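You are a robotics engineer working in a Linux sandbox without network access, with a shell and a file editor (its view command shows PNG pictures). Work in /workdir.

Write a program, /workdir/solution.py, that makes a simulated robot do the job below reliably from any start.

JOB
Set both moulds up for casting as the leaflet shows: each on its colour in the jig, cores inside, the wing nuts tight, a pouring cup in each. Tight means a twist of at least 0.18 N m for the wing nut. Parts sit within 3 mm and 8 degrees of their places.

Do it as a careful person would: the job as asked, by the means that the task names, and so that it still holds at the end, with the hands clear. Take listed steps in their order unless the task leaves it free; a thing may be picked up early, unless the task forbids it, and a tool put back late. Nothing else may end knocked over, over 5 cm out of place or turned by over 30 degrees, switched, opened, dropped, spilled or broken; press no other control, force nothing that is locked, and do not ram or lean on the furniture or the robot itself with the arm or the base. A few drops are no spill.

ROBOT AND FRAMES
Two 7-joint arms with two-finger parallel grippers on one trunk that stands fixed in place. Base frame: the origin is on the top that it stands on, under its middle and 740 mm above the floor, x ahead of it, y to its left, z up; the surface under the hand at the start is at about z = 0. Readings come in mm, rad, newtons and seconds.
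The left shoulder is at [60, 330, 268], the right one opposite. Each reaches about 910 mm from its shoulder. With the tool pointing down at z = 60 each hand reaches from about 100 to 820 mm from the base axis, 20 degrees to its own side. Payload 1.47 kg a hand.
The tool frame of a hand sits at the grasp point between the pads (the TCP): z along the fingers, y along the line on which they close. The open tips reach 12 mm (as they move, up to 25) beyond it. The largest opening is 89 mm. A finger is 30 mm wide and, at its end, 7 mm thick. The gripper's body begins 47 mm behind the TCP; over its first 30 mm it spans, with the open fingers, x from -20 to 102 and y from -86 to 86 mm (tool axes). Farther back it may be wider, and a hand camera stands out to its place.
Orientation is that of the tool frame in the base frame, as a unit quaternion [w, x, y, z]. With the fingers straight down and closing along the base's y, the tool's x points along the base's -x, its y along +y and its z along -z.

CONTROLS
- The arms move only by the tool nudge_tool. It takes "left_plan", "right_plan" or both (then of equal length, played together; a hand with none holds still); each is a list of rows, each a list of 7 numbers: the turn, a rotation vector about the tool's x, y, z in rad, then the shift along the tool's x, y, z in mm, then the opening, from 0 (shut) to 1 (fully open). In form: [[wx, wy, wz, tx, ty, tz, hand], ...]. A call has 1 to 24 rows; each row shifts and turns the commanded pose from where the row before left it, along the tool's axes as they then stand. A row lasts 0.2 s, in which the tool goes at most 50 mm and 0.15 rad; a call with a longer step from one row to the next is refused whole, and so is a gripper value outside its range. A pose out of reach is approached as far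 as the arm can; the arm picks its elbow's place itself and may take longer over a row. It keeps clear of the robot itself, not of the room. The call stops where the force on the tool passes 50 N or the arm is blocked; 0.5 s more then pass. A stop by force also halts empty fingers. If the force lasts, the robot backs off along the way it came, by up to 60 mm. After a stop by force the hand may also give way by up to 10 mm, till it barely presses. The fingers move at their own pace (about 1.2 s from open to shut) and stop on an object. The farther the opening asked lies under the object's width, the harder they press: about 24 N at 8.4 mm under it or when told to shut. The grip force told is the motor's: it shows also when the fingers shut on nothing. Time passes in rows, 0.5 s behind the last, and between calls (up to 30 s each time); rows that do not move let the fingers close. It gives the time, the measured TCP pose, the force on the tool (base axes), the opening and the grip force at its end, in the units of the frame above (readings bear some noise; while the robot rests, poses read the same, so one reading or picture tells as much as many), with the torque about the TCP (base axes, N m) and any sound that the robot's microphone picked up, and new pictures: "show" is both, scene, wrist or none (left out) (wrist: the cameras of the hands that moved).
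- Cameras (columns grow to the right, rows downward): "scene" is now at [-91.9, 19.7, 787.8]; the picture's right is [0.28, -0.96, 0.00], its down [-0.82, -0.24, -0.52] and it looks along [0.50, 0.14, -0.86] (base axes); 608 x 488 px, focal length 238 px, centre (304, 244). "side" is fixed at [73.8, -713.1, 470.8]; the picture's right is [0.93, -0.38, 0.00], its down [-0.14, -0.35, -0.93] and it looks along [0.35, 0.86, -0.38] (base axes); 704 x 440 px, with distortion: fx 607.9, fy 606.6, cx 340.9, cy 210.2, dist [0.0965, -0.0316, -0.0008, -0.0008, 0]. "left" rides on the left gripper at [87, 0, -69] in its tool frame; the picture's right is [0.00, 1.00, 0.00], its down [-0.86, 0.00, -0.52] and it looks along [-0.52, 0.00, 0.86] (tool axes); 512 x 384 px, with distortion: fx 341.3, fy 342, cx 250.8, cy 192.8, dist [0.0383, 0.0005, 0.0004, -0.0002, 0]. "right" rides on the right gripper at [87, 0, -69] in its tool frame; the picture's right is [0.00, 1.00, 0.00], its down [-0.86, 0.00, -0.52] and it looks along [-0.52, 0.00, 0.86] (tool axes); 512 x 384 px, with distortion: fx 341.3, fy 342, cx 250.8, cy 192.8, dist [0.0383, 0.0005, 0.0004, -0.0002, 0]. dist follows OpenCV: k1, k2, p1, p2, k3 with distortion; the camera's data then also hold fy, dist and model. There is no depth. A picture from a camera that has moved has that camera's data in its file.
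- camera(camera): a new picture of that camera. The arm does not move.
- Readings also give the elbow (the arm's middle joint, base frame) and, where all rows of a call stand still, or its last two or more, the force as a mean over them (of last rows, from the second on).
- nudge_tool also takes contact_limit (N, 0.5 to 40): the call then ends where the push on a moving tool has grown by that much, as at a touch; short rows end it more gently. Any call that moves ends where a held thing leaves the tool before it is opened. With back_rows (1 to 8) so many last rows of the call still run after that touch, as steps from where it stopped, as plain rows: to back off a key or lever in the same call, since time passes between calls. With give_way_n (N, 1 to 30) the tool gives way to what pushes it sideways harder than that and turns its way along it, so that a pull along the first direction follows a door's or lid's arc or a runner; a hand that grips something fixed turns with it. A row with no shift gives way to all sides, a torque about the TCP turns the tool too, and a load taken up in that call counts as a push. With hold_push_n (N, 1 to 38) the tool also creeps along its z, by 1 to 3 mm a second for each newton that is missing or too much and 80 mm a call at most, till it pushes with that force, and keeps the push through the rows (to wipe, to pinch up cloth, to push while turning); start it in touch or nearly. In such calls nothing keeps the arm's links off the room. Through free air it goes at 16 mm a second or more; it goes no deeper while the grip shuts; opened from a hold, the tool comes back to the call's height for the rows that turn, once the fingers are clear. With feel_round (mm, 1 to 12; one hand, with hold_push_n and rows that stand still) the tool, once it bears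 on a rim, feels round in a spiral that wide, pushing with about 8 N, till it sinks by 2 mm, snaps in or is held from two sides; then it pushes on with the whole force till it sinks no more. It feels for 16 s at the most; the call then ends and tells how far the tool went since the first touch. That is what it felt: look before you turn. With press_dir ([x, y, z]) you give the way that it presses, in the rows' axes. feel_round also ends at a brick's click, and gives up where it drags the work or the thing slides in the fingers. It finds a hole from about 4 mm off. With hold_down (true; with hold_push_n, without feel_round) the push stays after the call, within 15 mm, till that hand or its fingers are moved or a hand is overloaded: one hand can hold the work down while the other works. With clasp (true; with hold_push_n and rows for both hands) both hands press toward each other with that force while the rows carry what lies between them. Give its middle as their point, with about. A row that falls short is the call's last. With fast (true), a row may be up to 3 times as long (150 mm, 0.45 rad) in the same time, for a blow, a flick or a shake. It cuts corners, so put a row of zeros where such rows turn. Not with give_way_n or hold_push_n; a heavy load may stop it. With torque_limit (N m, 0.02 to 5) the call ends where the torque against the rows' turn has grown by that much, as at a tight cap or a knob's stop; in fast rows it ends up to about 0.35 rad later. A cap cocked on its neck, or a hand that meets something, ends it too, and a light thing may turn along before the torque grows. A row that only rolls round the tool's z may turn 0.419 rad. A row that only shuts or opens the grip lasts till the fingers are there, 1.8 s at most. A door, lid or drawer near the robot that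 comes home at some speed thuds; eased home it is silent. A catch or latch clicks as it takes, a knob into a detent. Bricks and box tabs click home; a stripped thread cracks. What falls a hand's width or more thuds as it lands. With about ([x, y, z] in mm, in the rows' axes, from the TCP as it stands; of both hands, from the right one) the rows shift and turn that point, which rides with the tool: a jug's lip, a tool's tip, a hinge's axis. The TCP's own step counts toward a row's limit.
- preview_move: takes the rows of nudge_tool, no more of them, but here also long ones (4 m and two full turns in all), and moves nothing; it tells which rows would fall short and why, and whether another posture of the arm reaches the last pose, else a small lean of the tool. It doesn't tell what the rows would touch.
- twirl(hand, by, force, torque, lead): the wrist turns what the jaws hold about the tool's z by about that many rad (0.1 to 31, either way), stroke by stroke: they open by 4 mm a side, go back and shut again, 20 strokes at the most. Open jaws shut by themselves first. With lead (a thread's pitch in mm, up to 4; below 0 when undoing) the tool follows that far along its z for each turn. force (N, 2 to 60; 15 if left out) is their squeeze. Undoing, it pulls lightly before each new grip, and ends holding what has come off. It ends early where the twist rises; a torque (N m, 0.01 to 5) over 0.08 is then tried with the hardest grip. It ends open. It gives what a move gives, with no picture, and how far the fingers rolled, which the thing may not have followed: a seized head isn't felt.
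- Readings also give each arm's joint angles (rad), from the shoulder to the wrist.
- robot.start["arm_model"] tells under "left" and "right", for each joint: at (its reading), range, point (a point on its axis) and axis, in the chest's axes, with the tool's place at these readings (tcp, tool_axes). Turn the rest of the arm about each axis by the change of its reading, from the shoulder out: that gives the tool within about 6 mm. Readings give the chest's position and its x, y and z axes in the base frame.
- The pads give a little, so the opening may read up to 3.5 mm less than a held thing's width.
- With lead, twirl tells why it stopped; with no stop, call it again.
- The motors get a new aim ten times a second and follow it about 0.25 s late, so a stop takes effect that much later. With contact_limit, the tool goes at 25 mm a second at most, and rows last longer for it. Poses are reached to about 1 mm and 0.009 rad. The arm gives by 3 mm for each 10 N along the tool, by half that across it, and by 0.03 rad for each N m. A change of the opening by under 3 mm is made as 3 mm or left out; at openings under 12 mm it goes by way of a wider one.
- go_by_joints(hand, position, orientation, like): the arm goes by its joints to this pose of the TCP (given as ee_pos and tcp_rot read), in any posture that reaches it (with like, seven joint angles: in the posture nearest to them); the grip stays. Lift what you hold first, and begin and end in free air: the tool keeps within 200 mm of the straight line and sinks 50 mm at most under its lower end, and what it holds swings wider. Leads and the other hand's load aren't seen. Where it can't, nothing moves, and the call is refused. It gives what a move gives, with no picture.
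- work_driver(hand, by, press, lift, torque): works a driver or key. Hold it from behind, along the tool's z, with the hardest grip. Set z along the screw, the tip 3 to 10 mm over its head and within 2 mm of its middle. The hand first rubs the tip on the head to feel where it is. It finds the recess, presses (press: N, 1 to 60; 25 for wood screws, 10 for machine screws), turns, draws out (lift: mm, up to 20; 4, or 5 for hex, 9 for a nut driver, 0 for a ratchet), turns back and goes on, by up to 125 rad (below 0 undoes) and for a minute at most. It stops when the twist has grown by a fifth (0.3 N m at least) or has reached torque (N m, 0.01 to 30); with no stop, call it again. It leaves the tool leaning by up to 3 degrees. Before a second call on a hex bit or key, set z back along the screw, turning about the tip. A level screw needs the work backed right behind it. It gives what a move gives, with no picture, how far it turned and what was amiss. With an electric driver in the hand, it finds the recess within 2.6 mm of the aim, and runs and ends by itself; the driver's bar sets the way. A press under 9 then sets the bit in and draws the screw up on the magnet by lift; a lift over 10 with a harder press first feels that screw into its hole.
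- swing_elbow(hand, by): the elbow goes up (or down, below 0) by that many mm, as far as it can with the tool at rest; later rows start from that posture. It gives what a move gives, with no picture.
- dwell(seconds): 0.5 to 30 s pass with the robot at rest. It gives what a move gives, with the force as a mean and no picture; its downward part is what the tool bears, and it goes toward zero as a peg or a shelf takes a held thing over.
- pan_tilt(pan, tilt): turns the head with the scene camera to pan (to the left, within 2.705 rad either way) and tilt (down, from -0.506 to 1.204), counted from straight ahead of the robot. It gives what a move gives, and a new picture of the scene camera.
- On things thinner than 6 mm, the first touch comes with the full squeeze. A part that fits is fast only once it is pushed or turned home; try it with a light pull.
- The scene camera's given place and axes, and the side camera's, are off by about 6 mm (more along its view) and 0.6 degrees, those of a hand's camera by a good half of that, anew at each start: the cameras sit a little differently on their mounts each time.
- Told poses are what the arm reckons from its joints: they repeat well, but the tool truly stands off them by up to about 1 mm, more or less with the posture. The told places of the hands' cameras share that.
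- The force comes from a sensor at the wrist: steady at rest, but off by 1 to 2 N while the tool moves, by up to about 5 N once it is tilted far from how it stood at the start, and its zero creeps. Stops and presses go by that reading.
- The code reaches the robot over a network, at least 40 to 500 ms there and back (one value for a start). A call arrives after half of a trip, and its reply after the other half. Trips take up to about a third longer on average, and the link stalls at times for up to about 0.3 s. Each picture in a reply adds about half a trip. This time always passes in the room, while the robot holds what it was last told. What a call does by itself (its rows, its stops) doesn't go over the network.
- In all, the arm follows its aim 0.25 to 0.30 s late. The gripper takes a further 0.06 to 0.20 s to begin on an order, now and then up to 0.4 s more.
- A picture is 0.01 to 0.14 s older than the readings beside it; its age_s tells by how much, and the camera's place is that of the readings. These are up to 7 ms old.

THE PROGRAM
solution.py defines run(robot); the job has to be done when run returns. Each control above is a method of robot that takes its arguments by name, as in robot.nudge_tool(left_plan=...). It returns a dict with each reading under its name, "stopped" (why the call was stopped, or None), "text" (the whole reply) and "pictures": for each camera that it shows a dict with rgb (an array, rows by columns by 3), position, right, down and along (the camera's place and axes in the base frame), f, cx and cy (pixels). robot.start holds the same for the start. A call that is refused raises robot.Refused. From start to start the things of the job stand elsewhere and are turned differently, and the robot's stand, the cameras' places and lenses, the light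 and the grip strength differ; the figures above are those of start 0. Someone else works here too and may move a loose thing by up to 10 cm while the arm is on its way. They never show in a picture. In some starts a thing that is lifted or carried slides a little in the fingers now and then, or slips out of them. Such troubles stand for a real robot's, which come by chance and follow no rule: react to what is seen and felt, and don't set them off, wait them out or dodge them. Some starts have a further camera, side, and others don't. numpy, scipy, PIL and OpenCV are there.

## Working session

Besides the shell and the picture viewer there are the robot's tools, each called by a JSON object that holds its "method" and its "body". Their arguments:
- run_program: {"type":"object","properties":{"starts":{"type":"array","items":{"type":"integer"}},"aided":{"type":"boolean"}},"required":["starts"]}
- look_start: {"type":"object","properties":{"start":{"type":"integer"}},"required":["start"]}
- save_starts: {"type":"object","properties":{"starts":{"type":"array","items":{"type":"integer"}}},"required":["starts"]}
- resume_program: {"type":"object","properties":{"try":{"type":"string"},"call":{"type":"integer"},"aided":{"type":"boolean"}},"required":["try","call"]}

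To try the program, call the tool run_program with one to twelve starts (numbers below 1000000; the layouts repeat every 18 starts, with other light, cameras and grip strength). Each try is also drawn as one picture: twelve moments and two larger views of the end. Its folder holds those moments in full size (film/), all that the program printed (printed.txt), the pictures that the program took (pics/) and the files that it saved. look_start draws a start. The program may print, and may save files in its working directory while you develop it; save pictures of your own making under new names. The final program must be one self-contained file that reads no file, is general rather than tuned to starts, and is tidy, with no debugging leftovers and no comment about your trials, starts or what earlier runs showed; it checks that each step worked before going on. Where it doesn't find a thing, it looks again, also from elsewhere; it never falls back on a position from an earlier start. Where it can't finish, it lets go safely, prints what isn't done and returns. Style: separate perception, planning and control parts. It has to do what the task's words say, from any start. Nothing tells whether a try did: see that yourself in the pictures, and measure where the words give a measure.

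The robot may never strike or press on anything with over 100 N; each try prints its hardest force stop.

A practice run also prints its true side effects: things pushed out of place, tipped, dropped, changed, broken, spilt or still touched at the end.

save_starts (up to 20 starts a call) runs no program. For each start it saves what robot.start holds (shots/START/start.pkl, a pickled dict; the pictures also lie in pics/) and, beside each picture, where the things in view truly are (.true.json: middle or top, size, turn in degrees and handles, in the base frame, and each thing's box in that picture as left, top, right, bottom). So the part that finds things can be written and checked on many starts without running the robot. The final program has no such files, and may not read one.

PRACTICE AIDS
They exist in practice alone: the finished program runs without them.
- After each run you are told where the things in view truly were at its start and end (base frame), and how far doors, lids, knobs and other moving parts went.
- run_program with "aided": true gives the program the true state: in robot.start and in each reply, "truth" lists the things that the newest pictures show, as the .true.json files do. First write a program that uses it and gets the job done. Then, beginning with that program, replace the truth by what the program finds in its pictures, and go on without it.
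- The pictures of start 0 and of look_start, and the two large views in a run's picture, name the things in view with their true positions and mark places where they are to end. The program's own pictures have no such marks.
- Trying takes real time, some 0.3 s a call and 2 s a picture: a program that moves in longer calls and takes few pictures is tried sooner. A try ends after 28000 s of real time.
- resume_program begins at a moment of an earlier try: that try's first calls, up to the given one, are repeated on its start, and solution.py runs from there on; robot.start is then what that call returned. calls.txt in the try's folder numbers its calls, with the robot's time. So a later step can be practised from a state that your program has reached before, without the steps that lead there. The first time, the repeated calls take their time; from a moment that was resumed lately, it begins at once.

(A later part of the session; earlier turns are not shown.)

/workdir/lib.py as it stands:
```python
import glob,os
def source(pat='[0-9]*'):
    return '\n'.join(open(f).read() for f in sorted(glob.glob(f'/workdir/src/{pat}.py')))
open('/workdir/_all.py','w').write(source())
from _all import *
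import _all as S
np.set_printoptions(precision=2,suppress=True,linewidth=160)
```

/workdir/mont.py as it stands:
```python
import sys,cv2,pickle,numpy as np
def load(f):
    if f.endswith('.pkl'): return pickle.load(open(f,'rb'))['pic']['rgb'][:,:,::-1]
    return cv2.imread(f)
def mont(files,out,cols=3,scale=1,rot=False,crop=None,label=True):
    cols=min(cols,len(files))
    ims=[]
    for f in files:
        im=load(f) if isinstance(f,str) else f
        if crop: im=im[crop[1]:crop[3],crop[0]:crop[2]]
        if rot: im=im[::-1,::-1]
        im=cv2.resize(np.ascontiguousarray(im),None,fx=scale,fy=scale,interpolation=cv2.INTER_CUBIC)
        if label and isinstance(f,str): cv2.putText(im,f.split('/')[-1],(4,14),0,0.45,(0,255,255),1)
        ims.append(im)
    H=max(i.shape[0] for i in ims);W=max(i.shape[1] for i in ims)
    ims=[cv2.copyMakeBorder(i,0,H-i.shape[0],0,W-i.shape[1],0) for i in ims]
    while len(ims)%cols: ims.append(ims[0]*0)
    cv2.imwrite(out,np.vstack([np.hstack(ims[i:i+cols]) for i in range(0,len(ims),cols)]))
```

```bash
cd /workdir && cat src/36_parts* && cat src/55_work*
```

```text
def board_grey(views, jig):
    """The colour that the black board has in one camera's views."""
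    spots = apply(jig.pose, [(x, y, -PLATE_THICKNESS) for x in range(-120, 180, 12) for y in range(-380, 390, 12)])
    seen = [sample(view.smooth, pixels[view.clear(pixels)]) for view in views for pixels in [view.project(spots)]]
    return np.median(np.vstack(seen), axis=0)


def find_leaflet(views, jig):
    """Places the leaflet so that there is paper just inside its lower and side edges, and none outside."""
    def border(inset):
        across = LEAFLET_WIDTH / 2 - inset
        flat = [(inset, y) for y in np.linspace(-across, across, 20)]
        flat += [(up, side * across) for up in range(20, 140, 20) for side in (1, -1)]
        return np.array([(up * np.sin(LEAFLET_SLOPE), y, up * np.cos(LEAFLET_SLOPE)) if up > 0 else (up, y, 0)
                         for up, y in flat])

    def paper(poses, points):
        spots = np.array([apply(pose, points) for pose in poses])
        return np.nansum([view.read(view.colours["paper"], spots) - 0.5 for view in views], axis=(0, 2))

    best = at(jig.pose, (*apply(jig.pose, (260, 0, 0))[:2], LEAFLET_LIFT))
    for step, counts in ((14, (6, 14, 2)), (5, (3, 4, 3)), (1.5, (3, 4, 3))):
        poses = [best @ shift(step * x, step * y) @ turn(z=step * yaw / 210)
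                 for x, y, yaw in itertools.product(*(range(-count, count + 1) for count in counts))]
        best = poses[np.argmax(paper(poses, border(step + 1)) - paper(poses, border(-step - 1)))]
    return refine(views, Thing(LEAFLET, best), (2, 2, 0.01, 1e-4, 1e-4, 0.005))


def find_cloth(views):
    """The space that looks blue from all sides, as one obstacle per heap."""
    cell = 12
    grid = np.moveaxis(np.mgrid[0:800:cell, -1000:1000:cell, cell:160:cell], 0, -1)
    votes = np.array([view.read(view.colours["blue"], grid) for view in views])
    filled = np.cumprod((np.nansum(votes, axis=0) >= 2) & ~(votes == 0).any(axis=0), axis=2) > 0
    heaps = [grid[filled & blob[..., None]] for blob, _ in blobs(filled[..., 0], 25)]
    return [Thing(Shape([Solid(np.vstack([heap, heap * (1, 1, 0)]), 20)])) for heap in heaps]


def resting(part, rest, yaw, spot):
    """A part in one of its rests, with its centre over a spot of the surface that bears it."""
    pose = turn(z=yaw) @ rest @ shift(*-part.centre)
    return Thing(part, shift(*spot) @ raised(pose, -apply(pose, part.corners)[:, 2].min()))


def ground_under(position, supports):
    """The spot under a position on the highest of the supports there."""
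    heights = np.arange(80.0, -1, -1)
    line = np.c_[np.tile(position[:2], (len(heights), 1)), heights - 0.5]
    solid = np.any([support.distance(line) < 0 for support in supports], axis=0)
    return np.r_[position[:2], heights[solid.argmax()] if solid.any() else 0]


def ground_seen(view, pixel, supports):
    """The spot of the supports that bears a part seen at this pixel."""
    ray = view.on_level(pixel, np.arange(100.0, 8, -2)[:, None])
    borne = np.any([support.distance(ray - (0, 0, 11)) < 0 for support in supports], axis=0)
    return ground_under(ray[borne.argmax()], supports)


def alike(part, things):
    """Those of the things that have a colour like the part's, or many colours."""
    colours = (None, "brass", "wood") if part.colour in ("brass", "wood") else (None, part.colour)
    return [thing for thing in things if thing.shape.colour in colours]


def seeds(view, part, known, board):
    """Pixels in the middle of the patches that have a part's colour and that no known thing accounts for."""
    scale = view.focal[0] / view.eye[2]
    mask = view.colours[part.colour] & ~view.finger_mask & ~view.silhouette(alike(part, known), grow=2)
    if part.colour in ("grey", "wood"):
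        round_about = cv2.medianBlur(view.rgb, 2 * int(min(2 * part.radius, 60) * scale) + 1).sum(axis=2)
        brighter = view.smooth.sum(axis=2) > (1.35 if part.colour == "grey" else 1.1) * round_about + 10
        bright_ground = [thing for thing in known if thing.shape.colour in ("pink", "green", "wood")]
        bare_board = view.silhouette([board], grow=2) & ~view.silhouette(bright_ground)
        mask &= brighter | (~bare_board if part.colour == "grey" else False)
    least_area = (0.1 * part.radius ** 2 if part.radius > 30 else 14) * scale ** 2
    joined = cv2.morphologyEx(mask.astype(np.uint8), cv2.MORPH_CLOSE, disc(int(4 * scale)))
    pixels = []
    for blob, centre in blobs(joined, least_area):
        points = np.argwhere(blob)[:, ::-1]
        pixels.append(centre)
        for _ in range(4):
            points = points[norm(points - pixels[-1], axis=1) > 1.1 * part.radius * scale]
            if len(points) > 2 * least_area:
                far = points[norm(points - pixels[-1], axis=1).argmax()]
                pixels.append(points[norm(points - far, axis=1) < 1.2 * part.radius * scale].mean(axis=0))
    return pixels


def colour_share(views, thing, blockers=()):
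    """How much of a part's silhouette has the part's colour."""
    top, matching, seen = thing.corners[thing.corners[:, 2] > thing.centre[2]], 0, 0
    for view in views:
        in_front = [other for other in blockers
                    if may_hide(other, thing, view.eye) and other.hides(top, view.eye).any()]
        mask = view.silhouette([thing]) & ~view.finger_mask & ~view.silhouette(in_front)
        matching, seen = matching + view.colours[thing.shape.colour][mask].sum(), seen + mask.sum()
    return matching / max(1, seen)


def slid_guesses(view, pixel, spot, part, rest):
    """The part in one rest at every yaw, each slid to where it suits the view round a pixel; the best first."""
    span = 2 * np.pi if abs(rest[2, 2]) < 0.99 else 0.01 if part.is_round else np.pi
    guesses = [resting(part, rest, yaw, spot) for yaw in np.arange(0, span, 5 / part.radius)]
    offset = view.on_level(pixel, guesses[0].centre[2])[0] - guesses[0].centre
    reach = 2 + (0.4 * part.radius + 2) * view.scale(spot)
    return ranked(slide(view, guess.moved(shift(*offset)), reach) for guess in guesses)


def ranked(things):
    return sorted(things, key=lambda thing: -thing.score)


def best_views(views, thing):
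    return sorted(views, key=lambda view: -view.shows(thing) * view.scale(thing.centre))[:5]


def identify(views, view, pixel, spot, part, blockers):
    """The poses of a part at rest near a spot that fit the views best, from a seed pixel in one of them."""
    found = ranked(guess for rest in part.rests for guess in slid_guesses(view, pixel, spot, part, rest)[:2])
    found = [guess for guess in found[:4] if guess.score > 0]
    return [fit_loose(best_views(views, found[0]), guess, blockers) for guess in found]


def identify_tumbled(views, view, pixel, spot, part, blockers):
    """Like identify, for a part that may also lean in any way and at any height; that is less likely."""
    def at_best_height(guess):
        centres = view.on_level(view.project(guess.centre), guess.centre[2] + np.arange(-24.0, 25, 4)[:, None])
        return max((guess.moved(shift(*centre - guess.centre)) for centre in centres),
                   key=lambda moved: rough_score(near, moved))

    found = ranked(guess for tilt in part.tilts for guess in slid_guesses(view, pixel, spot, part, tilt)[:2])[:24]
    near = best_views(views, found[0])
    found = [at_best_height(guess) for guess in found if guess.score > 0]
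    found = [refine(near, guess, (8, 8, 8, 0.2, 0.2, 0.2), blockers, reaches=(8, 6, 4, 3))
             for guess in sorted(found, key=lambda guess: -rough_score(near, guess))[:8]]
    found = [replace(fit, score=0.85 * fit.score) for guess in found for fit in [fit_loose(near, guess, blockers)]]
    return identify(views, view, pixel, spot, part, blockers) + found


def levelled(thing, within):
    """A part as it would lie in each of its rests that is within an angle of its pose, the nearest first."""
    up, turns = thing.pose[2, :3], []
    for rest in thing.shape.rests:
        rest_up = max(((rest @ spin)[2, :3] for spin in thing.shape.spins), key=lambda other: other @ up)
        axis = np.cross(rest_up, up)
        turns.append((np.arctan2(norm(axis), rest_up @ up), thing.pose[:3, :3] @ axis / max(norm(axis), 1e-9)))
    return [thing.moved(shift(*thing.centre) @ turn(*angle * axis) @ shift(*-thing.centre))
            for angle, axis in sorted(turns, key=lambda entry: entry[0]) if angle < within]


def fit_loose(views, guess, blockers, reaches=(3, 2, 1.5)):
    """Fits a loose part; a small one in a rest can only slide and roll. Its score is 0 unless its colour suits."""
    axes, slack = turn(z=np.arctan2(guess.pose[1, 2], guess.pose[0, 2]))[:3, :3], (8, 8, 1, 0.1, 0.1, 0.2)
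    if guess.shape.radius < 30 and levelled(guess, DEG):
        slack = (8, 8, 0.2, 0.005 + 0.1 * np.sin(lean_of(guess.pose)), 0.005, 0.2)
    thing = refine(views, guess, slack, blockers, axes, reaches)
    return thing if colour_share(views, thing, blockers) > 0.25 else replace(thing, score=0)


def overlap(first, second):
    cores = [thing.centre + 0.6 * (thing.corners - thing.centre) for thing in (first, second)]
    return min(first.distance(cores[1]).min(), second.distance(cores[0]).min()) < -1


def find_parts(views, parts, known, board, supports, method):
    """Finds parts of the given kinds on and round the board, in one camera's views."""
    found = []
    for _, kinds in itertools.groupby(parts, key=lambda part: (part.colour, part.radius > 30)):
        kinds, tried, guesses = list(kinds), [], []
        starts = [(view, pixel) for view in views for pixel in seeds(view, kinds[0], known + found, board)]
        for view, pixel in sorted(starts, key=lambda start: norm(start[1] - start[0].middle)):
            spot = ground_seen(view, pixel, supports)
            is_new = sum(norm(spot - other) < 0.6 * kinds[0].radius + 5 for other in tried) < 2
            if is_new and board.distance(spot[None])[0] < 170:
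                tried.append(spot)
                guesses += [guess for part in kinds for guess in method(views, view, pixel, spot, part, known + found)]
        found += distinct([guess for guess in guesses if guess.score > 0], [*alike(kinds[0], known), *found])
    return found


def distinct(things, taken=()):
    """The best things that overlap neither each other nor those already taken."""
    kept = []
    for thing in ranked(things):
        if not any(overlap(thing, other) for other in [*taken, *kept]):
            kept.append(thing)
    return kept
# ----------------------------------------------------------------------------
# Control: the skills of the two hands
# ----------------------------------------------------------------------------


class Setback(Exception):
    """A step went wrong in a way that another attempt may mend."""


MISFITS = (ValueError, IndexError, cv2.error)  # what a fit raises where a picture shows too little
CALIBRATION_VIEWS = (  # x and y in the jig, distance, and heading and pitch in degrees
    (0, 0, 290, 180, 25), (20, 0, 120, 180, 0), (10, 0, 120, 130, 0), (10, 20, 120, 85, 0),
    (0, 0, 130, 180, 25), (10, 0, 120, 230, 0), (10, -20, 120, 275, 0))
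SURVEY_SPOTS = ((130, 100), (130, 270), (130, 440), (-85, 440), (-85, 270), (-85, 100))
SEARCH_VIEWS = ((180, 250), (135, 230), (225, 230))  # heading in degrees, and distance
NEAR_SEARCH_VIEWS = ((180, 260), (130, 200), (230, 200))
HEAD_POSES = ((0.2, 1.0), (-0.3, 1.0), (0.7, 1.0), (0.2, 0.7))
PARK_HEIGHT = 340.0
DETOUR = 80.0  # away from the robot, where the arm has come too near to it
STROKE_HEADING = 270 * DEG
LAST_STROKE_END = 20 * DEG
NUT_GRIP_HEIGHT = 3.0
NUT_CLEAR_GAP = 47.0
NUT_CENTRING = 0.07  # mm for each N of sideways pull
TIGHT = 0.32  # N m, with a margin over what the job asks


class Worker:
    """The skills of the two hands. One works at a time, while the other waits at its side."""

    def __init__(self, robot):
        self.robot = robot
        self.hands = [Hand(robot, side) for side in ("left", "right")]
        self.hand = self.bench = self.transfer = None
        self.needs_review = False
        self.search_rounds = itertools.cycle(itertools.product(SEARCH_VIEWS, self.hands))

    # Getting about

    def park(self, hand):
        """Takes a hand up and out to its side."""
        side = hand.outward * self.bench.anchor[1, 3] if self.bench else 0
        goal = tool_pose(hand.base, (300, hand.outward * max(420, side + 400), PARK_HEIGHT), np.pi)
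        hand.move(raised(hand.aim, np.clip(180 - hand.aim[2, 3], 0, None)))
        near = hand.aim[:2, 3] - hand.base
        near = hand.base + near * np.clip(norm(near), 250, 480) / norm(near)
        hand.move(at(hand.aim, (*near, PARK_HEIGHT)))
        if not hand.go_upright(goal):
            hand.follow(route(hand, goal, []))

    def withdraw(self):
        """Takes both hands clear of the work."""
        for hand in self.hands:
            self.park(hand)

    def use(self, hand):
        """Makes a hand the working one."""
        if self.hand not in (None, hand):
            self.park(self.hand)
        self.hand = hand
        if hand.anchor is not None:
            self.bench.anchor = hand.anchor

    def go(self, goal, gently=False):
        """Takes the working hand to a pose; tells whether it got there. Gently, it stops at a touch on the way down."""
        hand, obstacles = self.hand, self.bench.obstacles()
        arrived = hand.follow(route(hand, goal, obstacles))
        if not arrived and not hand.stopped and flat_distance(hand.aim[:3, 3], goal[:3, 3]) > 30:
            LOG('  detour', hand.side, goal[:3, 3], hand.pose[:3, 3], hand.joints)
            hand.follow(route(hand, shift(x=DETOUR) @ hand.aim, obstacles))
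            arrived = hand.follow(route(hand, goal, obstacles))
        arrived = arrived and (hand.move(goal, 8, contact_limit=8) if gently else hand.move(goal))
        if not arrived: LOG('  go fell short', hand.side, goal[:3, 3], hand.pose[:3, 3], hand.stopped, hand.joints)
        self.check_hold()
        return arrived

    def open_to(self, gap):
        """Sets the working hand's opening, rising first till the fingers have room for that."""
        hand, obstacles = self.hand, self.bench.obstacles()
        for tool in [raised(hand.aim, height) for height in range(0, 121, 15)]:
            if all(clearance(hand_at(tool, each), obstacles, 6) > 5 for each in np.linspace(hand.gap, gap, 4)):
                break
        if tool[2, 3] > hand.aim[2, 3]:
            hand.move(tool)
        hand.set_gap(gap)

    def descend(self, goal, step, limit):
        """Lowers the tool in short rows till it meets something; tells how far above the goal it stands."""
        self.hand.move(goal, step, contact_limit=limit)
        self.check_hold()
        return self.hand.pose[2, 3] - goal[2, 3]

    def check_hold(self):
        hand = self.hand
        if hand.held and hand.has_lost_hold():
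            part, hand.held = hand.held.shape, None
            self.bench.last_seen[part] = hand.pose[:3, 3]
< truncated lines 288-371 >
...ngers; gives the view."""
        hand = self.hand
        view = hand.look()
        self.check_hold()
        hand.held = fit_held(view, hand.pose, hand.held, (hand.gap + 0.15) / self.transfer.grasp.width)
        return view

    def inspect(self, seats):
        """Tells whether these seats have their parts, looking from several sides if need be, and records it."""
        hand, bench = self.hand, self.bench
        if not seats:
            return True
        self.open_to(FULL_GAP)
        expected = [Thing(seat.part, bench.jig_pose @ seat.pose) for seat in seats]
        middle = np.mean([thing.centre for thing in expected], axis=0)
        for heading in (None, 180, 120, 240):
            view = self.look_at(middle, 175, heading * DEG) if heading else hand.look()
            bench.sight_jig(view, [thing for seat, thing in zip(seats, expected) if seat not in bench.placed])
            for seat in list(seats):
                seen = bench.seated(view, seat)
                if seen:
                    bench.record(seat, seen)
                    bench.last_seen.pop(seat.part, None)
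                    seats = [other for other in seats if other is not seat]
            if not seats:
                return True
        for seat in seats:
            bench.record(seat, None)
            bench.last_seen[seat.part] = apply(bench.jig_pose, seat.pose[:3, 3])
        return False

    def review(self):
        """Finds the jig again, wherever it is now, and tells whether the parts on show are still in their seats."""
        bench = self.bench
        self.open_to(FULL_GAP)
        for heading, distance in NEAR_SEARCH_VIEWS:
            view = self.look_at(bench.jig_pose[:3, 3], distance + 40, heading * DEG)
            if bench.sight_jig(view, []) or bench.sight_jig(view, [], search=True):
                self.needs_review = False
                return self.inspect(bench.on_show())
        raise Setback("the jig isn't to be seen")

    # Taking and putting

    def choose(self, things, planners):
        """Takes on the hand that suits the first of the planners that has a way; gives that planner and its plan."""
        for planner, thing in itertools.product(planners, things):
            drafts = [(draft.cost + (hand is not self.hand), hand) for hand in self.hands
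                      for draft in [planner(hand, thing, False)] if draft]
            for _, hand in sorted(drafts, key=lambda entry: entry[0]):
                self.use(hand)
                transfer = planner(hand, thing, True)
                if transfer:
                    return planner, transfer
        self.bench.doubt(things[0])
        for hand in self.hands:
            hand.verdicts.clear()
        raise Setback(f"neither hand has a way to take the {things[0].shape.name}")

    def close_in(self, planner, transfer):
        """Comes down to just above a part, looking and planning anew on the way; gives the last plan."""
        hand, thing, views = self.hand, transfer.thing, []
        for _ in range(6):
            self.open_to(transfer.pick.opening)
            tips = hand_at(transfer.pick.tool, hand.opening)[0].bounds[0][2]
            if not self.go(backed(transfer.pick.tool, thing.bounds[1][2] - tips + (10 if views else 55))):
                hand.rule_out(transfer.pick.tool)
                raise Setback(f"the {hand.side} hand didn't get to the {thing.shape.name}")
            views.append(hand.look())
            seen = self.bench.confirm(views, thing)
            if not seen:
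                raise Setback(f"the {thing.shape.name} isn't where it was")
            thing, before, transfer = seen, transfer, planner(hand, seen, True)
            if not transfer:
                raise Setback(f"the {thing.shape.name} has to be taken in another way")
            distance, angle = apart(before.pick.tool, transfer.pick.tool)
            if distance > 10 or angle > 20 * DEG:
                views = []
            if len(views) > 1 or not transfer.grasp:
                return transfer
        raise Setback(f"the views of the {thing.shape.name} don't agree")

    def grip(self, transfer):
        """Lowers the fingers round a part, shuts them, and checks by their gap that they hold it."""
        hand, thing = self.hand, transfer.thing
        LOG('  pick', hand.side, transfer.pick.tool[:3, 3], 'pitch', round(transfer.grasp.pitch / DEG), 'w', transfer.grasp.width, 'open', transfer.pick.opening, transfer.place.opening, 'head', round(heading_of(hand.base, transfer.pick.tool) / DEG), round(heading_of(hand.base, transfer.place.tool) / DEG), 'cost', round(transfer.grasp.cost, 1), round(transfer.pick.cost, 1), round(transfer.place.cost, 1))
        hand.set_gap(transfer.pick.opening)
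        hand.move(backed(transfer.pick.tool, hand.aim[2, 3] - transfer.pick.tool[2, 3] - 3))
        if all(self.descend(transfer.pick.tool, step, 6) > 3 for step in (3, 1)):
            hand.rule_out(transfer.pick.tool)
            self.bench.doubt(thing)
            raise Setback(f"the fingers met something on the way to the {thing.shape.name}")
        hand.set_gap(0)
        LOG('  gripped', hand.gap, 'err', (inverse(transfer.pick.tool) @ hand.pose)[:3, 3], hand.force)
        if not -4.5 < hand.gap - transfer.grasp.width < 1.5:
            self.let_go(transfer.pick.opening)
            self.bench.doubt(thing)
            raise Setback(f"the fingers missed the {thing.shape.name}")
        self.bench.forget(thing)
        self.transfer = transfer
        hand.held, hand.held_gap = squared(thing.moved(inverse(hand.pose))), hand.gap

    def lift(self):
        is_free = self.hand.move(raised(self.hand.aim, 15), 5, contact_limit=12)
        self.check_hold()
        if not is_free:
            raise Setback(f"the {self.hand.held.shape.name} is caught on something")

    def let_go(self, opening):
        hand = self.hand
        hand.held = None
        hand.set_gap(opening)
        hand.follow([backed(hand.aim, height) for height in (3, 8, 14, 22, 32, 45)])

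    def put_down(self, stance):
        """Puts the held part down where it is with the hand in this stance."""
        hand, bench = self.hand, self.bench
        goal = stance.tool @ inverse(self.transfer.grasp.tool)
        self.go(raised(stance.tool, 20), gently=True)
        self.sight_held()
        tool = holding_at(goal, hand.held, stance.tool)
        if clearance(hand_at(tool, stance.opening), bench.obstacles(), 1) < 0.3:
            tool = stance.tool
        hand.move(raised(tool, 10))
        self.descend(raised(tool, -10), 1, 4)
        thing = hand.held.moved(hand.pose)
        LOG('  put down', thing.centre, round(lean_of(thing.pose) / DEG), bool(hand.stopped))
        self.let_go(stance.opening)
        if lean_of(thing.pose) < thing.shape.safe_lean + 10 * DEG:
            thing = replace(thing, pose=frame(thing.pose[:3, 3]) @ turn(z=yaw_of(thing.pose)))
        bench.loose.append(level_spin(set_down(thing, bench.supports)))

    def push(self, transfer):
        """Pushes a part along with the shut fingers; it is then to be looked for."""
        hand, bench, thing, start = self.hand, self.bench, transfer.thing, transfer.pick.tool
        LOG('  push', hand.side, start[:3, 3], transfer.place.tool[:3, 3] - start[:3, 3], round(heading_of(hand.base, start) / DEG))
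        if self.go(at(start, (*start[:2, 3], hand.aim[2, 3]))) and self.descend(start, 3, 4) < 3:
            hand.move(transfer.place.tool, 5, contact_limit=7)
        LOG('  pushed', hand.pose[:3, 3] - start[:3, 3], hand.force, hand.stopped)
        hand.rule_out(start)
        bench.forget(thing)
        bench.doubted = [old for old in bench.doubted if not overlap(old, thing)]
        bench.last_seen[thing.shape] = thing.centre + hand.pose[:3, 3] - start[:3, 3]
        hand.move(raised(hand.aim, 60), 10)

    def recover(self):
        """Frees the hand after a setback: what it still holds goes back to where it came from."""
        hand, self.needs_review = self.hand or self.hands[0], True
        try:
            if not hand.held:
                hand.set_gap(max(hand.opening, min(hand.gap + 8, FULL_GAP)))
            hand.move(raised(hand.aim, 30), 10)
            self.check_hold()
            if hand.held:
                self.put_down(self.transfer.pick)
        except (Setback, self.robot.Refused, *MISFITS) as setback:
            print(f"Setback: {setback}.")

    def line_up(self, seat, tool):
        """Hovers over a seat and gives the tool pose, near this one, that brings the held part into it."""
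        hand, bench = self.hand, self.bench
        for _ in range(3):
            arrived = self.go(raised(tool, seat.entry + 7), gently=True)
            if flat_distance(hand.pose[:3, 3], tool[:3, 3]) > 30:
                break
            view = self.sight_held()
            if not bench.sight_jig(view, [hand.held.moved(hand.pose)]):
                raise Setback("the jig doesn't look as it should")
            before, tool = tool, holding_at(bench.jig_pose @ seat.release, hand.held, tool)
            if clearance(hand_at(tool, hand.gap), bench.obstacles(), 1) < -0.5:
                raise Setback(f"the {seat.part.name} has slid too far between the fingers")
            distance, angle = apart(before, tool)
            if arrived and distance < 4 and angle < 5 * DEG:
                return tool
        hand.rule_out(self.transfer.pick.tool)
        hand.rule_out(self.transfer.place.tool)
        raise Setback(f"the {hand.side} hand didn't get to the jig")

    def insert(self, seat, tool):
        """Lowers the held part into its seat; where it keeps catching, feels round for the way in."""
        hand = self.hand
        for attempt in range(4):
            tool = self.line_up(seat, tool)
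            hand.move(raised(tool, seat.entry + 2), 3)
            hand.settle()
            height = self.descend(raised(tool, -2), 1, 9) - 2
            LOG('  insert off', hand.pose[:2, 3] - tool[:2, 3], 'height', round(height, 2), hand.force, bool(hand.stopped))
            if height > seat.play and attempt > 1:
                hand.press(hold_push_n=10, feel_round=3)
                height = hand.pose[2, 3] - tool[2, 3]
                LOG('  felt', hand.pose[:3, 3] - tool[:3, 3], hand.force, hand.stopped)
            if height < seat.play:
                return
        raise Setback(f"the {seat.part.name} doesn't go into its place")

    # The wing nuts

    def nut_holds(self):
        """Whether a light pull fails to take the held nut off its stud."""
        holds = not self.hand.move(raised(self.hand.aim, 4), 0.5, contact_limit=4)
        self.check_hold()
        return holds

    def start_nut(self, seat, tool):
        """Sets the held nut on its stud and turns it half a turn, till it holds."""
        hand = self.hand
        tool = turned_about(tool, apply(tool, hand.held.centre), STROKE_HEADING - heading_of(hand.base, tool))
        for _ in range(3):
            self.insert(seat, tool)
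            start, axis = hand.aim, apply(hand.aim, hand.held.centre)
            stroke = [turned_about(start, axis, -angle) for angle in np.linspace(0, np.pi, MAX_ROWS + 1)[1:]]
            hand.press(stroke, hold_push_n=5, torque_limit=0.15)
            LOG('  started', hand.pose[2, 3] - start[2, 3], hand.force, hand.torque[2], hand.stopped)
            if hand.stopped:
                hand.move(raised(start, 1))
            elif self.nut_holds():
                return
        raise Setback("the wing nut doesn't catch its thread")

    def run_nut_down(self, seat):
        """Turns the started nut in half turns, which suit its wings, till it is tight; gives its pose in the jig.
        The axis of the turns follows the stud's sideways pull, so that the jig isn't dragged."""
        hand, bench = self.hand, self.bench
        nut, hand.held = hand.held.moved(hand.pose).pose, None
        bottom = apply(bench.jig_pose, seat.pose[:3, 3])
        azimuth = azimuth_of(hand.base, nut)
        wings, height = yaw_of(nut) - azimuth, min(nut[2, 3] - bottom[2], seat.drop - THREAD_LEAD / 2)

        def helix(start, end, drop, step):
            grip = NUT_GRIP_HEIGHT + tip_depth(hand.held_gap)
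            return [tool_pose(hand.base, bottom + (0, 0, grip + max(height - share * drop, 0)),
                              start + share * (end - start))
                    for share in np.linspace(0, 1, 2 + int(abs(end - start) / step))]

        hand.set_gap(NUT_CLEAR_GAP)
        hand.settle()
        while height > -2.5 * THREAD_LEAD:
            wings = LAST_STROKE_END + (wings - LAST_STROKE_END) % np.pi
            hand.follow(helix(hand.heading(), wings + np.pi, 0, ROW_ROLL))
            hand.set_gap(0)
            if abs(hand.gap - hand.held_gap) > 2.5:
                break
            hand.follow(helix(wings + np.pi, wings, THREAD_LEAD / 2, ROW_ROLL if height > 2.5 else ROW_TURN),
                        torque_limit=0.12)
            height -= THREAD_LEAD / 2
            LOG('   stroke', round(height, 2), hand.pose[:3, 3] - hand.aim[:3, 3], hand.force, hand.torque[2], hand.gap, bool(hand.stopped), bottom)
            if hand.stopped and self.tighten(bottom):
                if height > 1.5:
                    break
                pose = inverse(bench.jig_pose) @ hand.pose @ TOOL_DOWN
                self.let_go(NUT_CLEAR_GAP)
                return seat.pose @ turn(z=yaw_of(pose))
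            wings, pull = hand.heading(), hand.force
            hand.set_gap(NUT_CLEAR_GAP)
            bottom[:2] += NUT_CENTRING * (pull - hand.force)[:2]
        self.let_go(NUT_CLEAR_GAP)
        bench.loose.append(Thing(NUT, shift(*bottom) @ turn(z=wings + azimuth), SURE_SCORE))
        raise Setback("the wing nut doesn't run down its stud")

    def tighten(self, axis):
        """Turns on in small steps while the twist keeps up; tells whether it has become tight."""
        hand, twists = self.hand, [0.0, 0.0]
        while len(twists) < 40 and np.median(twists[-3:]) < TIGHT and (len(twists) < 9 or max(twists[-3:]) > 0.06):
            hand.follow([turned_about(hand.aim, axis, -2 * DEG if twists[-1] < 1.3 * TIGHT else 0)] * 3)
            twists.append(hand.torque[2])
            LOG('    twist', hand.torque[2], hand.gap, round(hand.heading() / DEG))
        twist = np.median(twists[-3:])
        print(f"The wing nut resists a twist of {twist:.2f} N m.")
        return twist >= TIGHT


def squared(held):
    """A part in the tool's frame as the closing pads leave it: midway between them, and square to them."""
    pose = held.pose
    sides = [pose[:3, :3] @ turn(z=grip.yaw)[:3, 1] for grip in held.shape.grips]
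    side = max(sides, key=lambda axis: abs(axis[1]))
    if held.shape.is_round:
        side = np.cross(np.cross(pose[:3, 2], (0, 1, 0)), pose[:3, 2])
    twist = turn(*np.cross(side * np.sign(side[1]), (0, 1, 0)))
    centre = held.centre
    return held.moved(shift(centre[0], 0, centre[2]) @ twist @ shift(*-centre))
```

```bash
cd /workdir && sed -n 90,190p src/55_work*
```

```text
        self.check_hold()
        return self.hand.pose[2, 3] - goal[2, 3]

    def check_hold(self):
        hand = self.hand
        if hand.held and hand.has_lost_hold():
            part, hand.held = hand.held.shape, None
            self.bench.last_seen[part] = hand.pose[:3, 3]
            raise Setback(f"the {part.name} slipped out of the fingers")

    # Looking

    def look_at(self, target, distance, heading=np.pi, pitch=None):
        hand = self.hand
        if pitch is None:
            pitch = np.interp(flat_distance(target, hand.base), (150, 400), (0, 28)) * DEG
        self.go(aimed_at(hand.base, target, distance, heading, pitch))
        return hand.look()

    def survey(self, distance=340, heading=np.pi):
        """Views of the working hand's half of the bench."""
        spots = [(x, self.hand.outward * y, -PLATE_THICKNESS) for x, y in SURVEY_SPOTS]
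        return [self.look_at(spot, distance, heading) for spot in apply(self.bench.anchor, spots)]

    def locate_jig(self):
        """Finds the jig roughly with the head's camera, if need be with the hands out of its way."""
        jig = find_jig(View(self.robot.start["pictures"]["scene"], Camera()))
        for pan, tilt in HEAD_POSES:
            if not jig:
                self.withdraw()
                jig = find_jig(View(self.robot.pan_tilt(pan=pan, tilt=tilt)["pictures"]["scene"], Camera()))
        if not jig:
            raise Setback("the jig isn't to be seen")
        return jig

    def calibrate(self, jig):
        """Calibrates the working hand's camera on the jig; gives the jig as this hand has it, and an overview."""
        for _ in range(3):
            views = [self.look_at(apply(jig.pose, (x, y, 0)), distance, heading * DEG, pitch * DEG)
                     for x, y, distance, heading, pitch in CALIBRATION_VIEWS]
            fitted, miss = calibrate(views, slide(views[0], jig, 40))
            LOG('calibrated', self.hand.side, fitted.pose[:3, 3], self.hand.camera.mount_error[:3, 3], round(miss, 2))
            if miss < 0.7:
                return fitted, views[0]
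            self.hand.camera.mount_error = frame()
            jig = find_jig(self.look_at(jig.pose[:3, 3], 330)) or jig
        raise Setback(f"the {self.hand.side} camera's views of the jig don't agree")

    def get_ready(self):
        """Finds the jig, calibrates both hand cameras on it and takes stock of the parts."""
        jig, surveys = self.locate_jig(), {}
        self.bench = bench = Bench(jig.pose, [hand.base for hand in self.hands])
        self.withdraw()
        for hand in self.hands:
            self.use(hand)
            hand.set_gap(FULL_GAP)
            jig, overview = self.calibrate(jig)
            bench.anchor = hand.anchor = jig.pose
            surveys[hand] = [overview, *self.survey()]
            hand.camera.grey = board_grey(surveys[hand], jig)
        views = [view for views in surveys.values() for view in views]
        bystanders = [find_leaflet(surveys[self.hand], jig), *find_cloth(views)]
        bench.bystanders = [thing.moved(inverse(jig.pose)) for thing in bystanders]
        for hand, views in surveys.items():
            bench.anchor = hand.anchor
            bench.search(views, list(STOCK))
        LOG('stock', [(t.shape.name[:9], *t.centre.round().astype(int).tolist(), round(t.score)) for t in bench.loose])

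    def find(self, part, lost_at):
        """Looks for a part that has gone astray round where it was, and for a missing one all over the bench."""
        bench = self.bench
        bench.last_seen.pop(part, None)
        if lost_at is not None:
            spot = ground_under(lost_at, bench.supports)
            self.open_to(FULL_GAP)
            views = [self.look_at(spot, distance, heading * DEG) for heading, distance in NEAR_SEARCH_VIEWS]
            bench.search(views, [part], identify_tumbled)
        for _ in self.hands:
            if bench.count_likely(part):
                break
            (heading, distance), hand = next(self.search_rounds)
            self.use(hand)
            self.open_to(FULL_GAP)
            views = self.survey(distance, heading * DEG)
            for method in (identify, identify_tumbled):
                if not bench.count_likely(part):
                    bench.search(views, [part], method)
        if not bench.of_kind(part):
            raise Setback(f"no {part.name} is to be seen")

    def sight_held(self):
        """Looks how the held part sits between the fingers; gives the view."""
        hand = self.hand
        view = hand.look()
        self.check_hold()
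        hand.held = fit_held(view, hand.pose, hand.held, (hand.gap + 0.15) / self.transfer.grasp.width)
        return view

    def inspect(self, seats):
        """Tells whether these seats have their parts, looking from several sides if need be, and records it."""
        hand, bench = self.hand, self.bench
```

```bash
cd /workdir && cat src/38_bench* && cat src/60_job* && cat replay.py
```

```text
# ----------------------------------------------------------------------------
# Perception: close views, and what is known of the work place
# ----------------------------------------------------------------------------


def set_down(thing, supports):
    """A fitted part, levelled if it nearly is and put to rest on what bears it; the eye judges both poorly."""
    if thing.shape is BAR and lean_of(thing.pose) > 90 * DEG:
        thing = flipped(thing)
    thing = next(iter(levelled(thing, (5 if thing.shape.radius > 30 else 16) * DEG)), thing)
    for _ in range(3):
        thing = thing.moved(shift(z=-min(support.distance(thing.skin).min() for support in supports)))
    return thing


def level_spin(thing):
    """The same round part with its frame spun so that its y is level."""
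    up = thing.pose[2, :3]
    if not thing.shape.is_round or abs(up[2]) > 0.99:
        return thing
    return replace(thing, pose=thing.pose @ turn(z=np.arctan2(up[1], up[0])))


def flipped(thing):
    middle = Shape(thing.shape.solids[:1]).centre
    return replace(thing, pose=thing.pose @ shift(*middle) @ turn(y=np.pi) @ shift(*-middle))


def lead_over_flipped(view, thing, blockers):
    """How much better a view bears a part out than the part turned end over end, by the edges that differ."""
    first, second = (Outline(view, guess, blockers) for guess in (thing, flipped(thing)))
    scale, scores = view.scale(thing.centre), []
    for own, other in ((first, second), (second, first)):
        differs = norm(own.pixels[:, None] - other.pixels, axis=2).min(axis=1, initial=np.inf) > 0.9 * scale
        support = (sample(view.edge_field, own.pixels) * own.doubled).sum(axis=1)
        scores.append((support - UNSUPPORTED_EDGE_COST * own.lengths)[differs].sum())
    return (scores[0] - scores[1]) / scale


def fit_resting(views, thing, supports, blockers):
    """Fits a part that is known roughly. It may lie in any of the rests near its pose, or the other way up."""
    guesses = [set_down(guess, supports) for guess in levelled(thing, 30 * DEG)]
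    guesses += [] if levelled(thing, DEG) else [set_down(thing, supports)]
    guesses += [slide(views[-1], guess, 5 * views[-1].scale(thing.centre), blockers) for guess in guesses]
    best = ranked(fit_loose(views, guess, blockers, (5, 3, 2, 1.5)) for guess in guesses)[0]
    if thing.shape in ALIKE_WHEN_FLIPPED and sum(lead_over_flipped(view, best, blockers) for view in views) < -2:
        best = flipped(best)
    best = level_spin(set_down(best, supports))
    return refine(views, best, (1, 1, 0.05, 1e-3, 1e-3, 0.05), blockers, reaches=(3, 2, 1.5))


def fit_on_stud(views, nut):
    """Fits a wing nut that may have been turned some way down from the top of its stud."""
    guesses = [replace(nut, pose=nut.pose @ shift(z=-depth) @ turn(z=yaw * DEG))
               for depth in range(0, 9, 2) for yaw in range(0, 180, 10)]
    best = max(guesses, key=lambda guess: rough_score(views, guess))
    return refine(views, best, (1, 1, 2, 1e-3, 1e-3, 0.1), reaches=(4, 3, 2, 1.5))


class Bench:
    """What is known of the work place. The anchor is where the jig stood at first, as the working arm has it.
    Bystanders are kept in the anchor's frame, placed parts in the jig's, and all else in the base frame."""

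    def __init__(self, anchor, bases):
        self.anchor, self.jig_drift = anchor, frame()
        self.feet = [Thing(ROBOT_FOOT, shift(*base)) for base in (*bases, (0, 0))]
        self.bystanders, self.loose, self.doubted, self.placed, self.last_seen = [], [], [], {}, {}
        self.assembly = JIG

    @property
    def jig_pose(self):
        return self.anchor @ self.jig_drift

    @property
    def board(self):
        return Thing(BOARD, self.anchor)

    @property
    def furniture(self):
        return [*self.feet, *(thing.moved(self.anchor) for thing in self.bystanders)]

    @property
    def set_up(self):
        return [thing.moved(self.jig_pose) for thing in (*map(Thing, JIG_PIECES), *self.placed.values())]

    @property
    def supports(self):
        return [Thing(TABLE, self.anchor), self.board, *self.set_up]

    def obstacles(self, but=None):
        """What the hand has to keep clear of; it may graze the table and the board."""
        return [Thing(TABLE, raised(self.anchor, -1)), Thing(BOARD, raised(self.anchor, -1)), *self.blockers(but)]

    def blockers(self, but=None):
        return [*self.set_up, *self.furniture, *(thing for thing in self.loose if thing is not but)]

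    def record(self, seat, thing):
        """Notes what sits in a seat; None empties it."""
        self.placed = {key: value for key, value in {**self.placed, seat: thing}.items() if value}
        self.assembly = merged([Thing(JIG), *self.placed.values()])

    def on_show(self):
        """The filled seats whose parts are neither covered nor screwed down."""
        lids = [thing for thing in self.placed.values() if thing.shape not in CORE.values()]
        return [seat for seat, thing in self.placed.items() if seat.part is not NUT
                and clearance([thing], [lid for lid in lids if lid.centre[2] > thing.centre[2] + 2], 3) > 2]

    def of_kind(self, part):
        return [thing for thing in self.loose if thing.shape is part]

    def unplaced(self, part):
        return STOCK[part] - [seat.part for seat in self.placed].count(part)

    def forget(self, thing):
        self.loose = [other for other in self.loose if other is not thing]

    def doubt(self, thing):
        """Drops a part that isn't as it seemed. It is to be looked for, and counts for less if seen there again."""
        self.forget(thing)
        self.doubted.append(thing)
        self.last_seen[thing.shape] = thing.centre

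    def doubts_on(self, thing):
        return sum(old.shape is thing.shape and overlap(old, thing) for old in self.doubted)

    def count_likely(self, part):
        return sum(self.doubts_on(thing) < 2 for thing in self.of_kind(part))

    def search(self, views, parts, method=identify):
        """Takes in what one camera's views show of these kinds of part, as far as the stock allows."""
        others = [thing for thing in self.loose if thing.shape not in parts]
        found = find_parts(views, parts, [*self.set_up, *self.furniture, *others], self.board, self.supports, method)
        afloat = [norm(set_down(thing, self.supports).centre - thing.centre) > 7 for thing in found]
        found = [replace(thing, score=thing.score * 0.4 ** (self.doubts_on(thing) + is_afloat))
                 for thing, is_afloat in zip(found, afloat)]
        found = distinct([*(thing for thing in self.loose if thing.shape in parts), *found])
        LOG('  found', [(t.shape.name[:9], *t.centre.round().astype(int).tolist(), round(lean_of(t.pose) / DEG), round(t.score)) for t in found])
        for part in parts:
            best = [thing for thing in found if thing.shape is part][:self.unplaced(part)]
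            others += [level_spin(set_down(thing, self.supports)) for thing in best]
        self.loose = others

    def lies_on_jig(self, thing):
        x, y, _ = apply(inverse(self.jig_pose), thing.centre)
        return PLATE.distance(np.array([(x, y, -1)]))[0] < 0

    def stud_of(self, thing):
        """For a wing nut that sits on a stud, the same nut in line with the stud and on its top."""
        x, y, z = apply(inverse(self.jig_pose), thing.pose[:3, 3])
        if thing.shape is NUT and z > STUD_HEIGHT - 12 and np.hypot(x, abs(y) - STUD_OFFSET) < 4:
            return Thing(NUT, self.jig_pose @ shift(0, np.sign(y) * STUD_OFFSET, STUD_HEIGHT))
        return None

    def confirm(self, views, thing):
        """Fits a loose part anew in close views. None, and it is doubted, if the last one with a clear line
        of sight doesn't show it."""
        blockers, on_stud = self.blockers(but=thing), self.stud_of(thing)
        best = fit_on_stud(views, on_stud) if on_stud else fit_resting(views, thing, self.supports, blockers)
        LOG('  confirm', thing.shape.name, best.centre, 'moved', best.centre - thing.centre, 'lean', round(lean_of(best.pose) / DEG), 'ratio', round(judge(views[-1:], best, blockers)[1], 2), 'col', round(colour_share(views[-1:], best, blockers), 2), round(best.score))
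        view = next((view for view in views[::-1] if Outline(view, best, blockers).expected > 30), views[-1])
        if not is_there(view, best, blockers, 0.24 if thing.shape is NUT else 0.38):
            return self.doubt(thing)
        self.forget(thing)
        self.loose.append(best)
        return best

    def sight_jig(self, view, blockers, search=False):
        """Takes the jig's pose from a view, and with it the arm's error in this posture.
        Tells whether the view shows the jig; with search, it may have been moved far."""
        jig = Thing(self.assembly, self.jig_pose)
        if search:
            guesses = [slide(view, replace(jig, pose=jig.pose @ turn(z=yaw * DEG)), SEARCH_BORDER)
                       for yaw in range(-60, 61, 3)]
            jig = refine([view], max(guesses, key=lambda guess: guess.score), (5, 5, 0.1, 1e-4, 1e-4, 0.05))
        jig = refine([view], jig, (0.7, 0.7, 0.4, 1e-4, 1e-4, 0.005), blockers, reaches=(4, 3, 2, 1.5))
        support = judge([view], jig, blockers)[1]
        LOG('  jig', (inverse(self.anchor) @ jig.pose)[:3, 3], round(support, 2))
        if support > 0.4:
            self.jig_drift = inverse(self.anchor) @ jig.pose
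        return support > 0.4

    def seated(self, view, seat):
        """The seat's part, in the jig's frame, if the view shows it within 2 mm and 4 degrees of its place."""
        expected = Thing(seat.part, self.jig_pose @ seat.pose)
        others = [thing for thing in self.set_up if norm(thing.centre - expected.centre) > 4]
        guesses = (expected, slide(view, expected, 8 * view.scale(expected.centre), others))
        fits = [refine([view], guess, (1, 1, 0.7, 0.02, 0.02, 0.05), others) for guess in guesses]
        seen = fits[1] if fits[1].score > 1.1 * fits[0].score else fits[0]
        error = inverse(expected.pose) @ seen.pose
        LOG('  seated', error[:3, 3], turn_of(error) / DEG, round(judge([view], seen, others)[1], 2), round(colour_share([view], seen, others), 2))
        is_near = norm(seen.centre - expected.centre) < 2 and lean_of(error) < 4 * DEG
        if is_near and is_there(view, seen, others, 0.55 if seat.part.radius > 30 else 0.42):
            return Thing(seat.part, seat.pose @ shift(*0.5 * error[:2, 3]))
        return None


def is_there(view, thing, blockers, least_support):
    return judge([view], thing, blockers)[1] > least_support and colour_share([view], thing, blockers) > 0.2


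def fit_held(view, tool, held, squash):
    """Where a held part sits in the tool's frame. Between the pads it can only slide, and turn about y.
    squash: the share of its width that they leave it. The turn of a cup doesn't show while it hides its stem."""
    squash = np.diag([1, min(1, squash) if held.shape.is_soft else 1, 1, 1])
    axes, thing = tool[:3, :3], held.moved(tool @ squash)
    sway = 0.004 if thing.shape.radius > 30 else 0.02
    sight = view.eye - thing.centre
    pivot = 0.01 if held.shape is CUP and sight @ thing.pose[:3, 2] > np.cos(20 * DEG) * norm(sight) else 1
    kept = refine([view], thing, (1, 0.3, 0.4, sway, 0.03 * pivot, sway), axes=axes, reaches=(4, 3, 2, 1.5))
    guesses = [thing.moved(tool @ shift(x, 0, z) @ turn(y=pitch * pivot * DEG) @ inverse(tool))
               for x in range(-9, 10, 3) for z in range(-3, 13, 3) for pitch in range(-18, 19, 6)]
    guesses = sorted(guesses, key=lambda guess: -rough_score([view], guess))[:5]
    slid = [refine([view], guess, (3, 0.3, 3, sway, 0.1 * pivot, sway), axes=axes, reaches=(5, 3, 2, 1.5))
            for guess in guesses]
    best = max([replace(kept, score=1.15 * kept.score + 5), *slid], key=lambda fit: fit.score)
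    LOG('  held', *[x for p in [inverse(tool) @ best.pose @ inverse(squash @ held.pose) @ held.pose] for x in (p[:3, 3] - held.pose[:3, 3], turn_of(p @ inverse(held.pose)) / DEG)], 'ratio', round(judge([view], best)[1], 2), round(kept.score), [round(f.score) for f in slid])
    return replace(best, pose=inverse(tool) @ best.pose @ inverse(squash @ held.pose) @ held.pose)


# ----------------------------------------------------------------------------
# The job
# ----------------------------------------------------------------------------

ATTEMPTS = 20


def planners_for(bench, seat, thing):
    """The ways of moving a part towards its seat, the most wanted first.
    What has fallen on the jig is taken off first, so that the jig can be looked over."""
    seating = partial(plan_seating, bench, seat)
    standing, laying, pushing = (partial(plan, bench) for plan in (plan_standing, plan_laying, plan_pushing))
    if bench.stud_of(thing):
        return [seating]
    planners = [standing, seating, laying] if bench.lies_on_jig(thing) else [seating, standing, laying]
    return [pushing, *planners] if bench.doubts_on(thing) > 2 else [*planners, pushing]


def advance(worker, seat):
    """Brings a part into its seat or, where it lies badly for that, to a spot from which it is easier to take."""
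    bench = worker.bench
    place, lost_at = apply(bench.jig_pose, seat.pose[:3, 3]), bench.last_seen.get(seat.part)
    if seat.part is not NUT and lost_at is not None and flat_distance(lost_at, place) < 40 and worker.inspect([seat]):
        return
    worker.find(seat.part, lost_at)
    if worker.needs_review and not any(map(bench.lies_on_jig, bench.loose)) and not worker.review():
        return
    things = sorted(bench.of_kind(seat.part), key=lambda thing: (thing.score < SURE_SCORE, norm(thing.centre - place)))
    things = list(filter(bench.lies_on_jig, things)) or things
    transfer = worker.close_in(*worker.choose(things, planners_for(bench, seat, things[0])))
    if not transfer.grasp:
        worker.push(transfer)
        return
    worker.grip(transfer)
    if transfer.seat and seat.part is NUT:
        if not (bench.stud_of(transfer.thing) and worker.nut_holds()):
            worker.lift()
            worker.start_nut(seat, transfer.place.tool)
        bench.record(seat, Thing(NUT, worker.run_nut_down(seat)))
    elif transfer.seat:
        worker.lift()
        worker.insert(seat, transfer.place.tool)
        worker.let_go(transfer.place.opening)
        if not worker.inspect([seat]):
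            raise Setback(f"the {seat.part.name} doesn't sit in its place")
    else:
        worker.lift()
        worker.put_down(transfer.place)


def complete(worker, seats):
    """Fills these seats in their order, and at the end looks again at the parts on show."""
    bench, attempts = worker.bench, Counter()
    while True:
        seat = next((seat for seat in seats if seat not in bench.placed), None)
        CHECKPOINT('SEAT ' + (seat.part.name if seat else 'review'))
        attempts[seat] += 1
        if attempts[seat] > ATTEMPTS:
            raise Setback("one step keeps going wrong")
        try:
            if seat:
                advance(worker, seat)
            elif worker.inspect(bench.on_show()):
                return
        except (Setback, worker.robot.Refused, *MISFITS) as setback:
            LOG('SETBACK', setback if isinstance(setback, Setback) else __import__('traceback').format_exc())
            print(f"Setback: {setback}.")
            worker.recover()


def run(robot):
    """Does the leaflet's steps in their order, takes the hands clear, and prints what isn't done."""
    worker, steps = Worker(robot), leaflet_steps()
    STEPS_FOR_LOG(steps)
    try:
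        worker.get_ready()
        for seats in itertools.accumulate(steps):
            complete(worker, seats)
    except (Setback, robot.Refused, *MISFITS) as trouble:
        print(f"Stopped: {trouble}.")
        worker.recover()
    worker.withdraw()
    for seat in itertools.chain(*steps):
        if not (worker.bench and seat in worker.bench.placed):
            print(f"Not done: the {seat.part.name} isn't in its place.")
from lib import *
import lib,pickle,glob
from mont import mont
S.LOG=lambda *a:print(*a)
PARTS={p.name:p for p in STOCK}; PARTS['leaflet']=LEAFLET
SEATS=sum(leaflet_steps(),[])
def look(run,n):
    d=pickle.load(open(glob.glob(f'runs/{run}/look{n:03d}.pkl')[0],'rb'))
    c=Camera(); c.mount_error=d['mount']; c.grey=d['grey']; v=View(d['pic'],c,d['gap'])
    un=lambda t:Thing(PARTS[t[0]],t[1])
    b=Bench(d['jig'],[(60,330),(60,-330)]); b.loose=[un(t) for t in d['loose']]; b.bystanders=[un(t).moved(inverse(b.anchor)) for t in d['furniture'] if t[0]]
    for t in d['placed']: b.record(min(SEATS,key=lambda s:(s.part.name!=t[0],norm(s.pose[:3,3]-t[1][:3,3]))),un(t))
    return v,b,d['held'] and un(d['held']),d
def draw(v,things,blockers=(),scale=2,box=None):
    im=cv2.resize(v.rgb[...,::-1].copy(),None,fx=scale,fy=scale,interpolation=cv2.INTER_CUBIC)
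    for th,col in zip(things,[(0,0,255),(0,255,255),(255,255,0),(255,0,255)]*5):
        for p in Outline(v,th,[b for b in blockers if b is not th]).pixels: cv2.circle(im,tuple(((p+0.5)*scale-0.5).round().astype(int)),1 if scale>2 else 0,col,-1)
    if box: im=im[box[1]*scale:box[3]*scale,box[0]*scale:box[2]*scale]
    return im
def fit_dims(build,params,sets,reaches=(4,3,2,1.5),pose_slack=(3,3,3,.002,.002,.05),show=None):
    """sets: list of (views,pose,blockers). Gauss-Newton on signed distances to the rebuilt outline."""
    from scipy.spatial import cKDTree
    names=list(params); x=np.r_[[params[k] for k in names],np.zeros(6*len(sets))].astype(float); x0=x.copy(); n=len(names)
    slack=np.r_[np.full(n,3.),np.tile(pose_slack,len(sets))]
    def outs(x,shape):
        return [Outline(v,Thing(shape,pose@shift(*x[n+6*i:n+6*i+3])@turn(*x[n+6*i+3:n+6*i+6])),bl) for i,(vs,pose,bl) in enumerate(sets) for v in vs]
    for reach in reaches:
        shape=build(**dict(zip(names,x[:n]))); base=outs(x,shape); seen=[o.nearby_edges(reach) for o in base]
        miss=np.concatenate([((f-o.pixels)*o.normals).sum(1) for o,(f,w) in zip(base,seen)]); w=np.concatenate([w for f,w in seen])
        J=[]
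        for k in range(len(x)):
            e=0.05 if slack[k]>0.5 else 0.0005; y=x.copy(); y[k]+=e
            col=[]
            for o,p in zip(base,outs(y,build(**dict(zip(names,y[:n]))) if k<n else shape)):
                dd,idx=cKDTree(np.c_[p.pixels,3*p.doubled/p.lengths[:,None]]).query(np.c_[o.pixels,3*o.doubled/o.lengths[:,None]])
                c=((p.pixels[idx]-o.pixels)*o.normals).sum(1); col.append(np.where(abs(c)<0.4,c,0)/e)
            J.append(np.concatenate(col))
        J=np.array(J).T; step=np.zeros(len(x)); K=np.diag(1/slack**2)
        for sp in reach*np.array([1,.5,.3,.25]):
            t=w/(1+((miss-J@step)/sp)**2)/0.4**2; H=J.T@(J*t[:,None])+K
            step=np.linalg.solve(H,J.T@(t*miss)-K@(x-x0))
        x+=step
    sd=np.sqrt(np.diag(np.linalg.inv(H)))
    print({k:f'{x[i]:.2f}±{sd[i]:.2f}' for i,k in enumerate(names)},'res',np.round(np.sqrt((t*(miss-J@step)**2).sum()/t.sum()),2))
    print('  poses',[(pose@shift(*x[n+6*i:n+6*i+3]))[:3,3].round(2).tolist() for i,(vs,pose,bl) in enumerate(sets)][:6])
    shape=build(**dict(zip(names,x[:n])))
    return [Thing(shape,pose@shift(*x[n+6*i:n+6*i+3])@turn(*x[n+6*i+3:n+6*i+6])) for i,(vs,pose,bl) in enumerate(sets)]
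```

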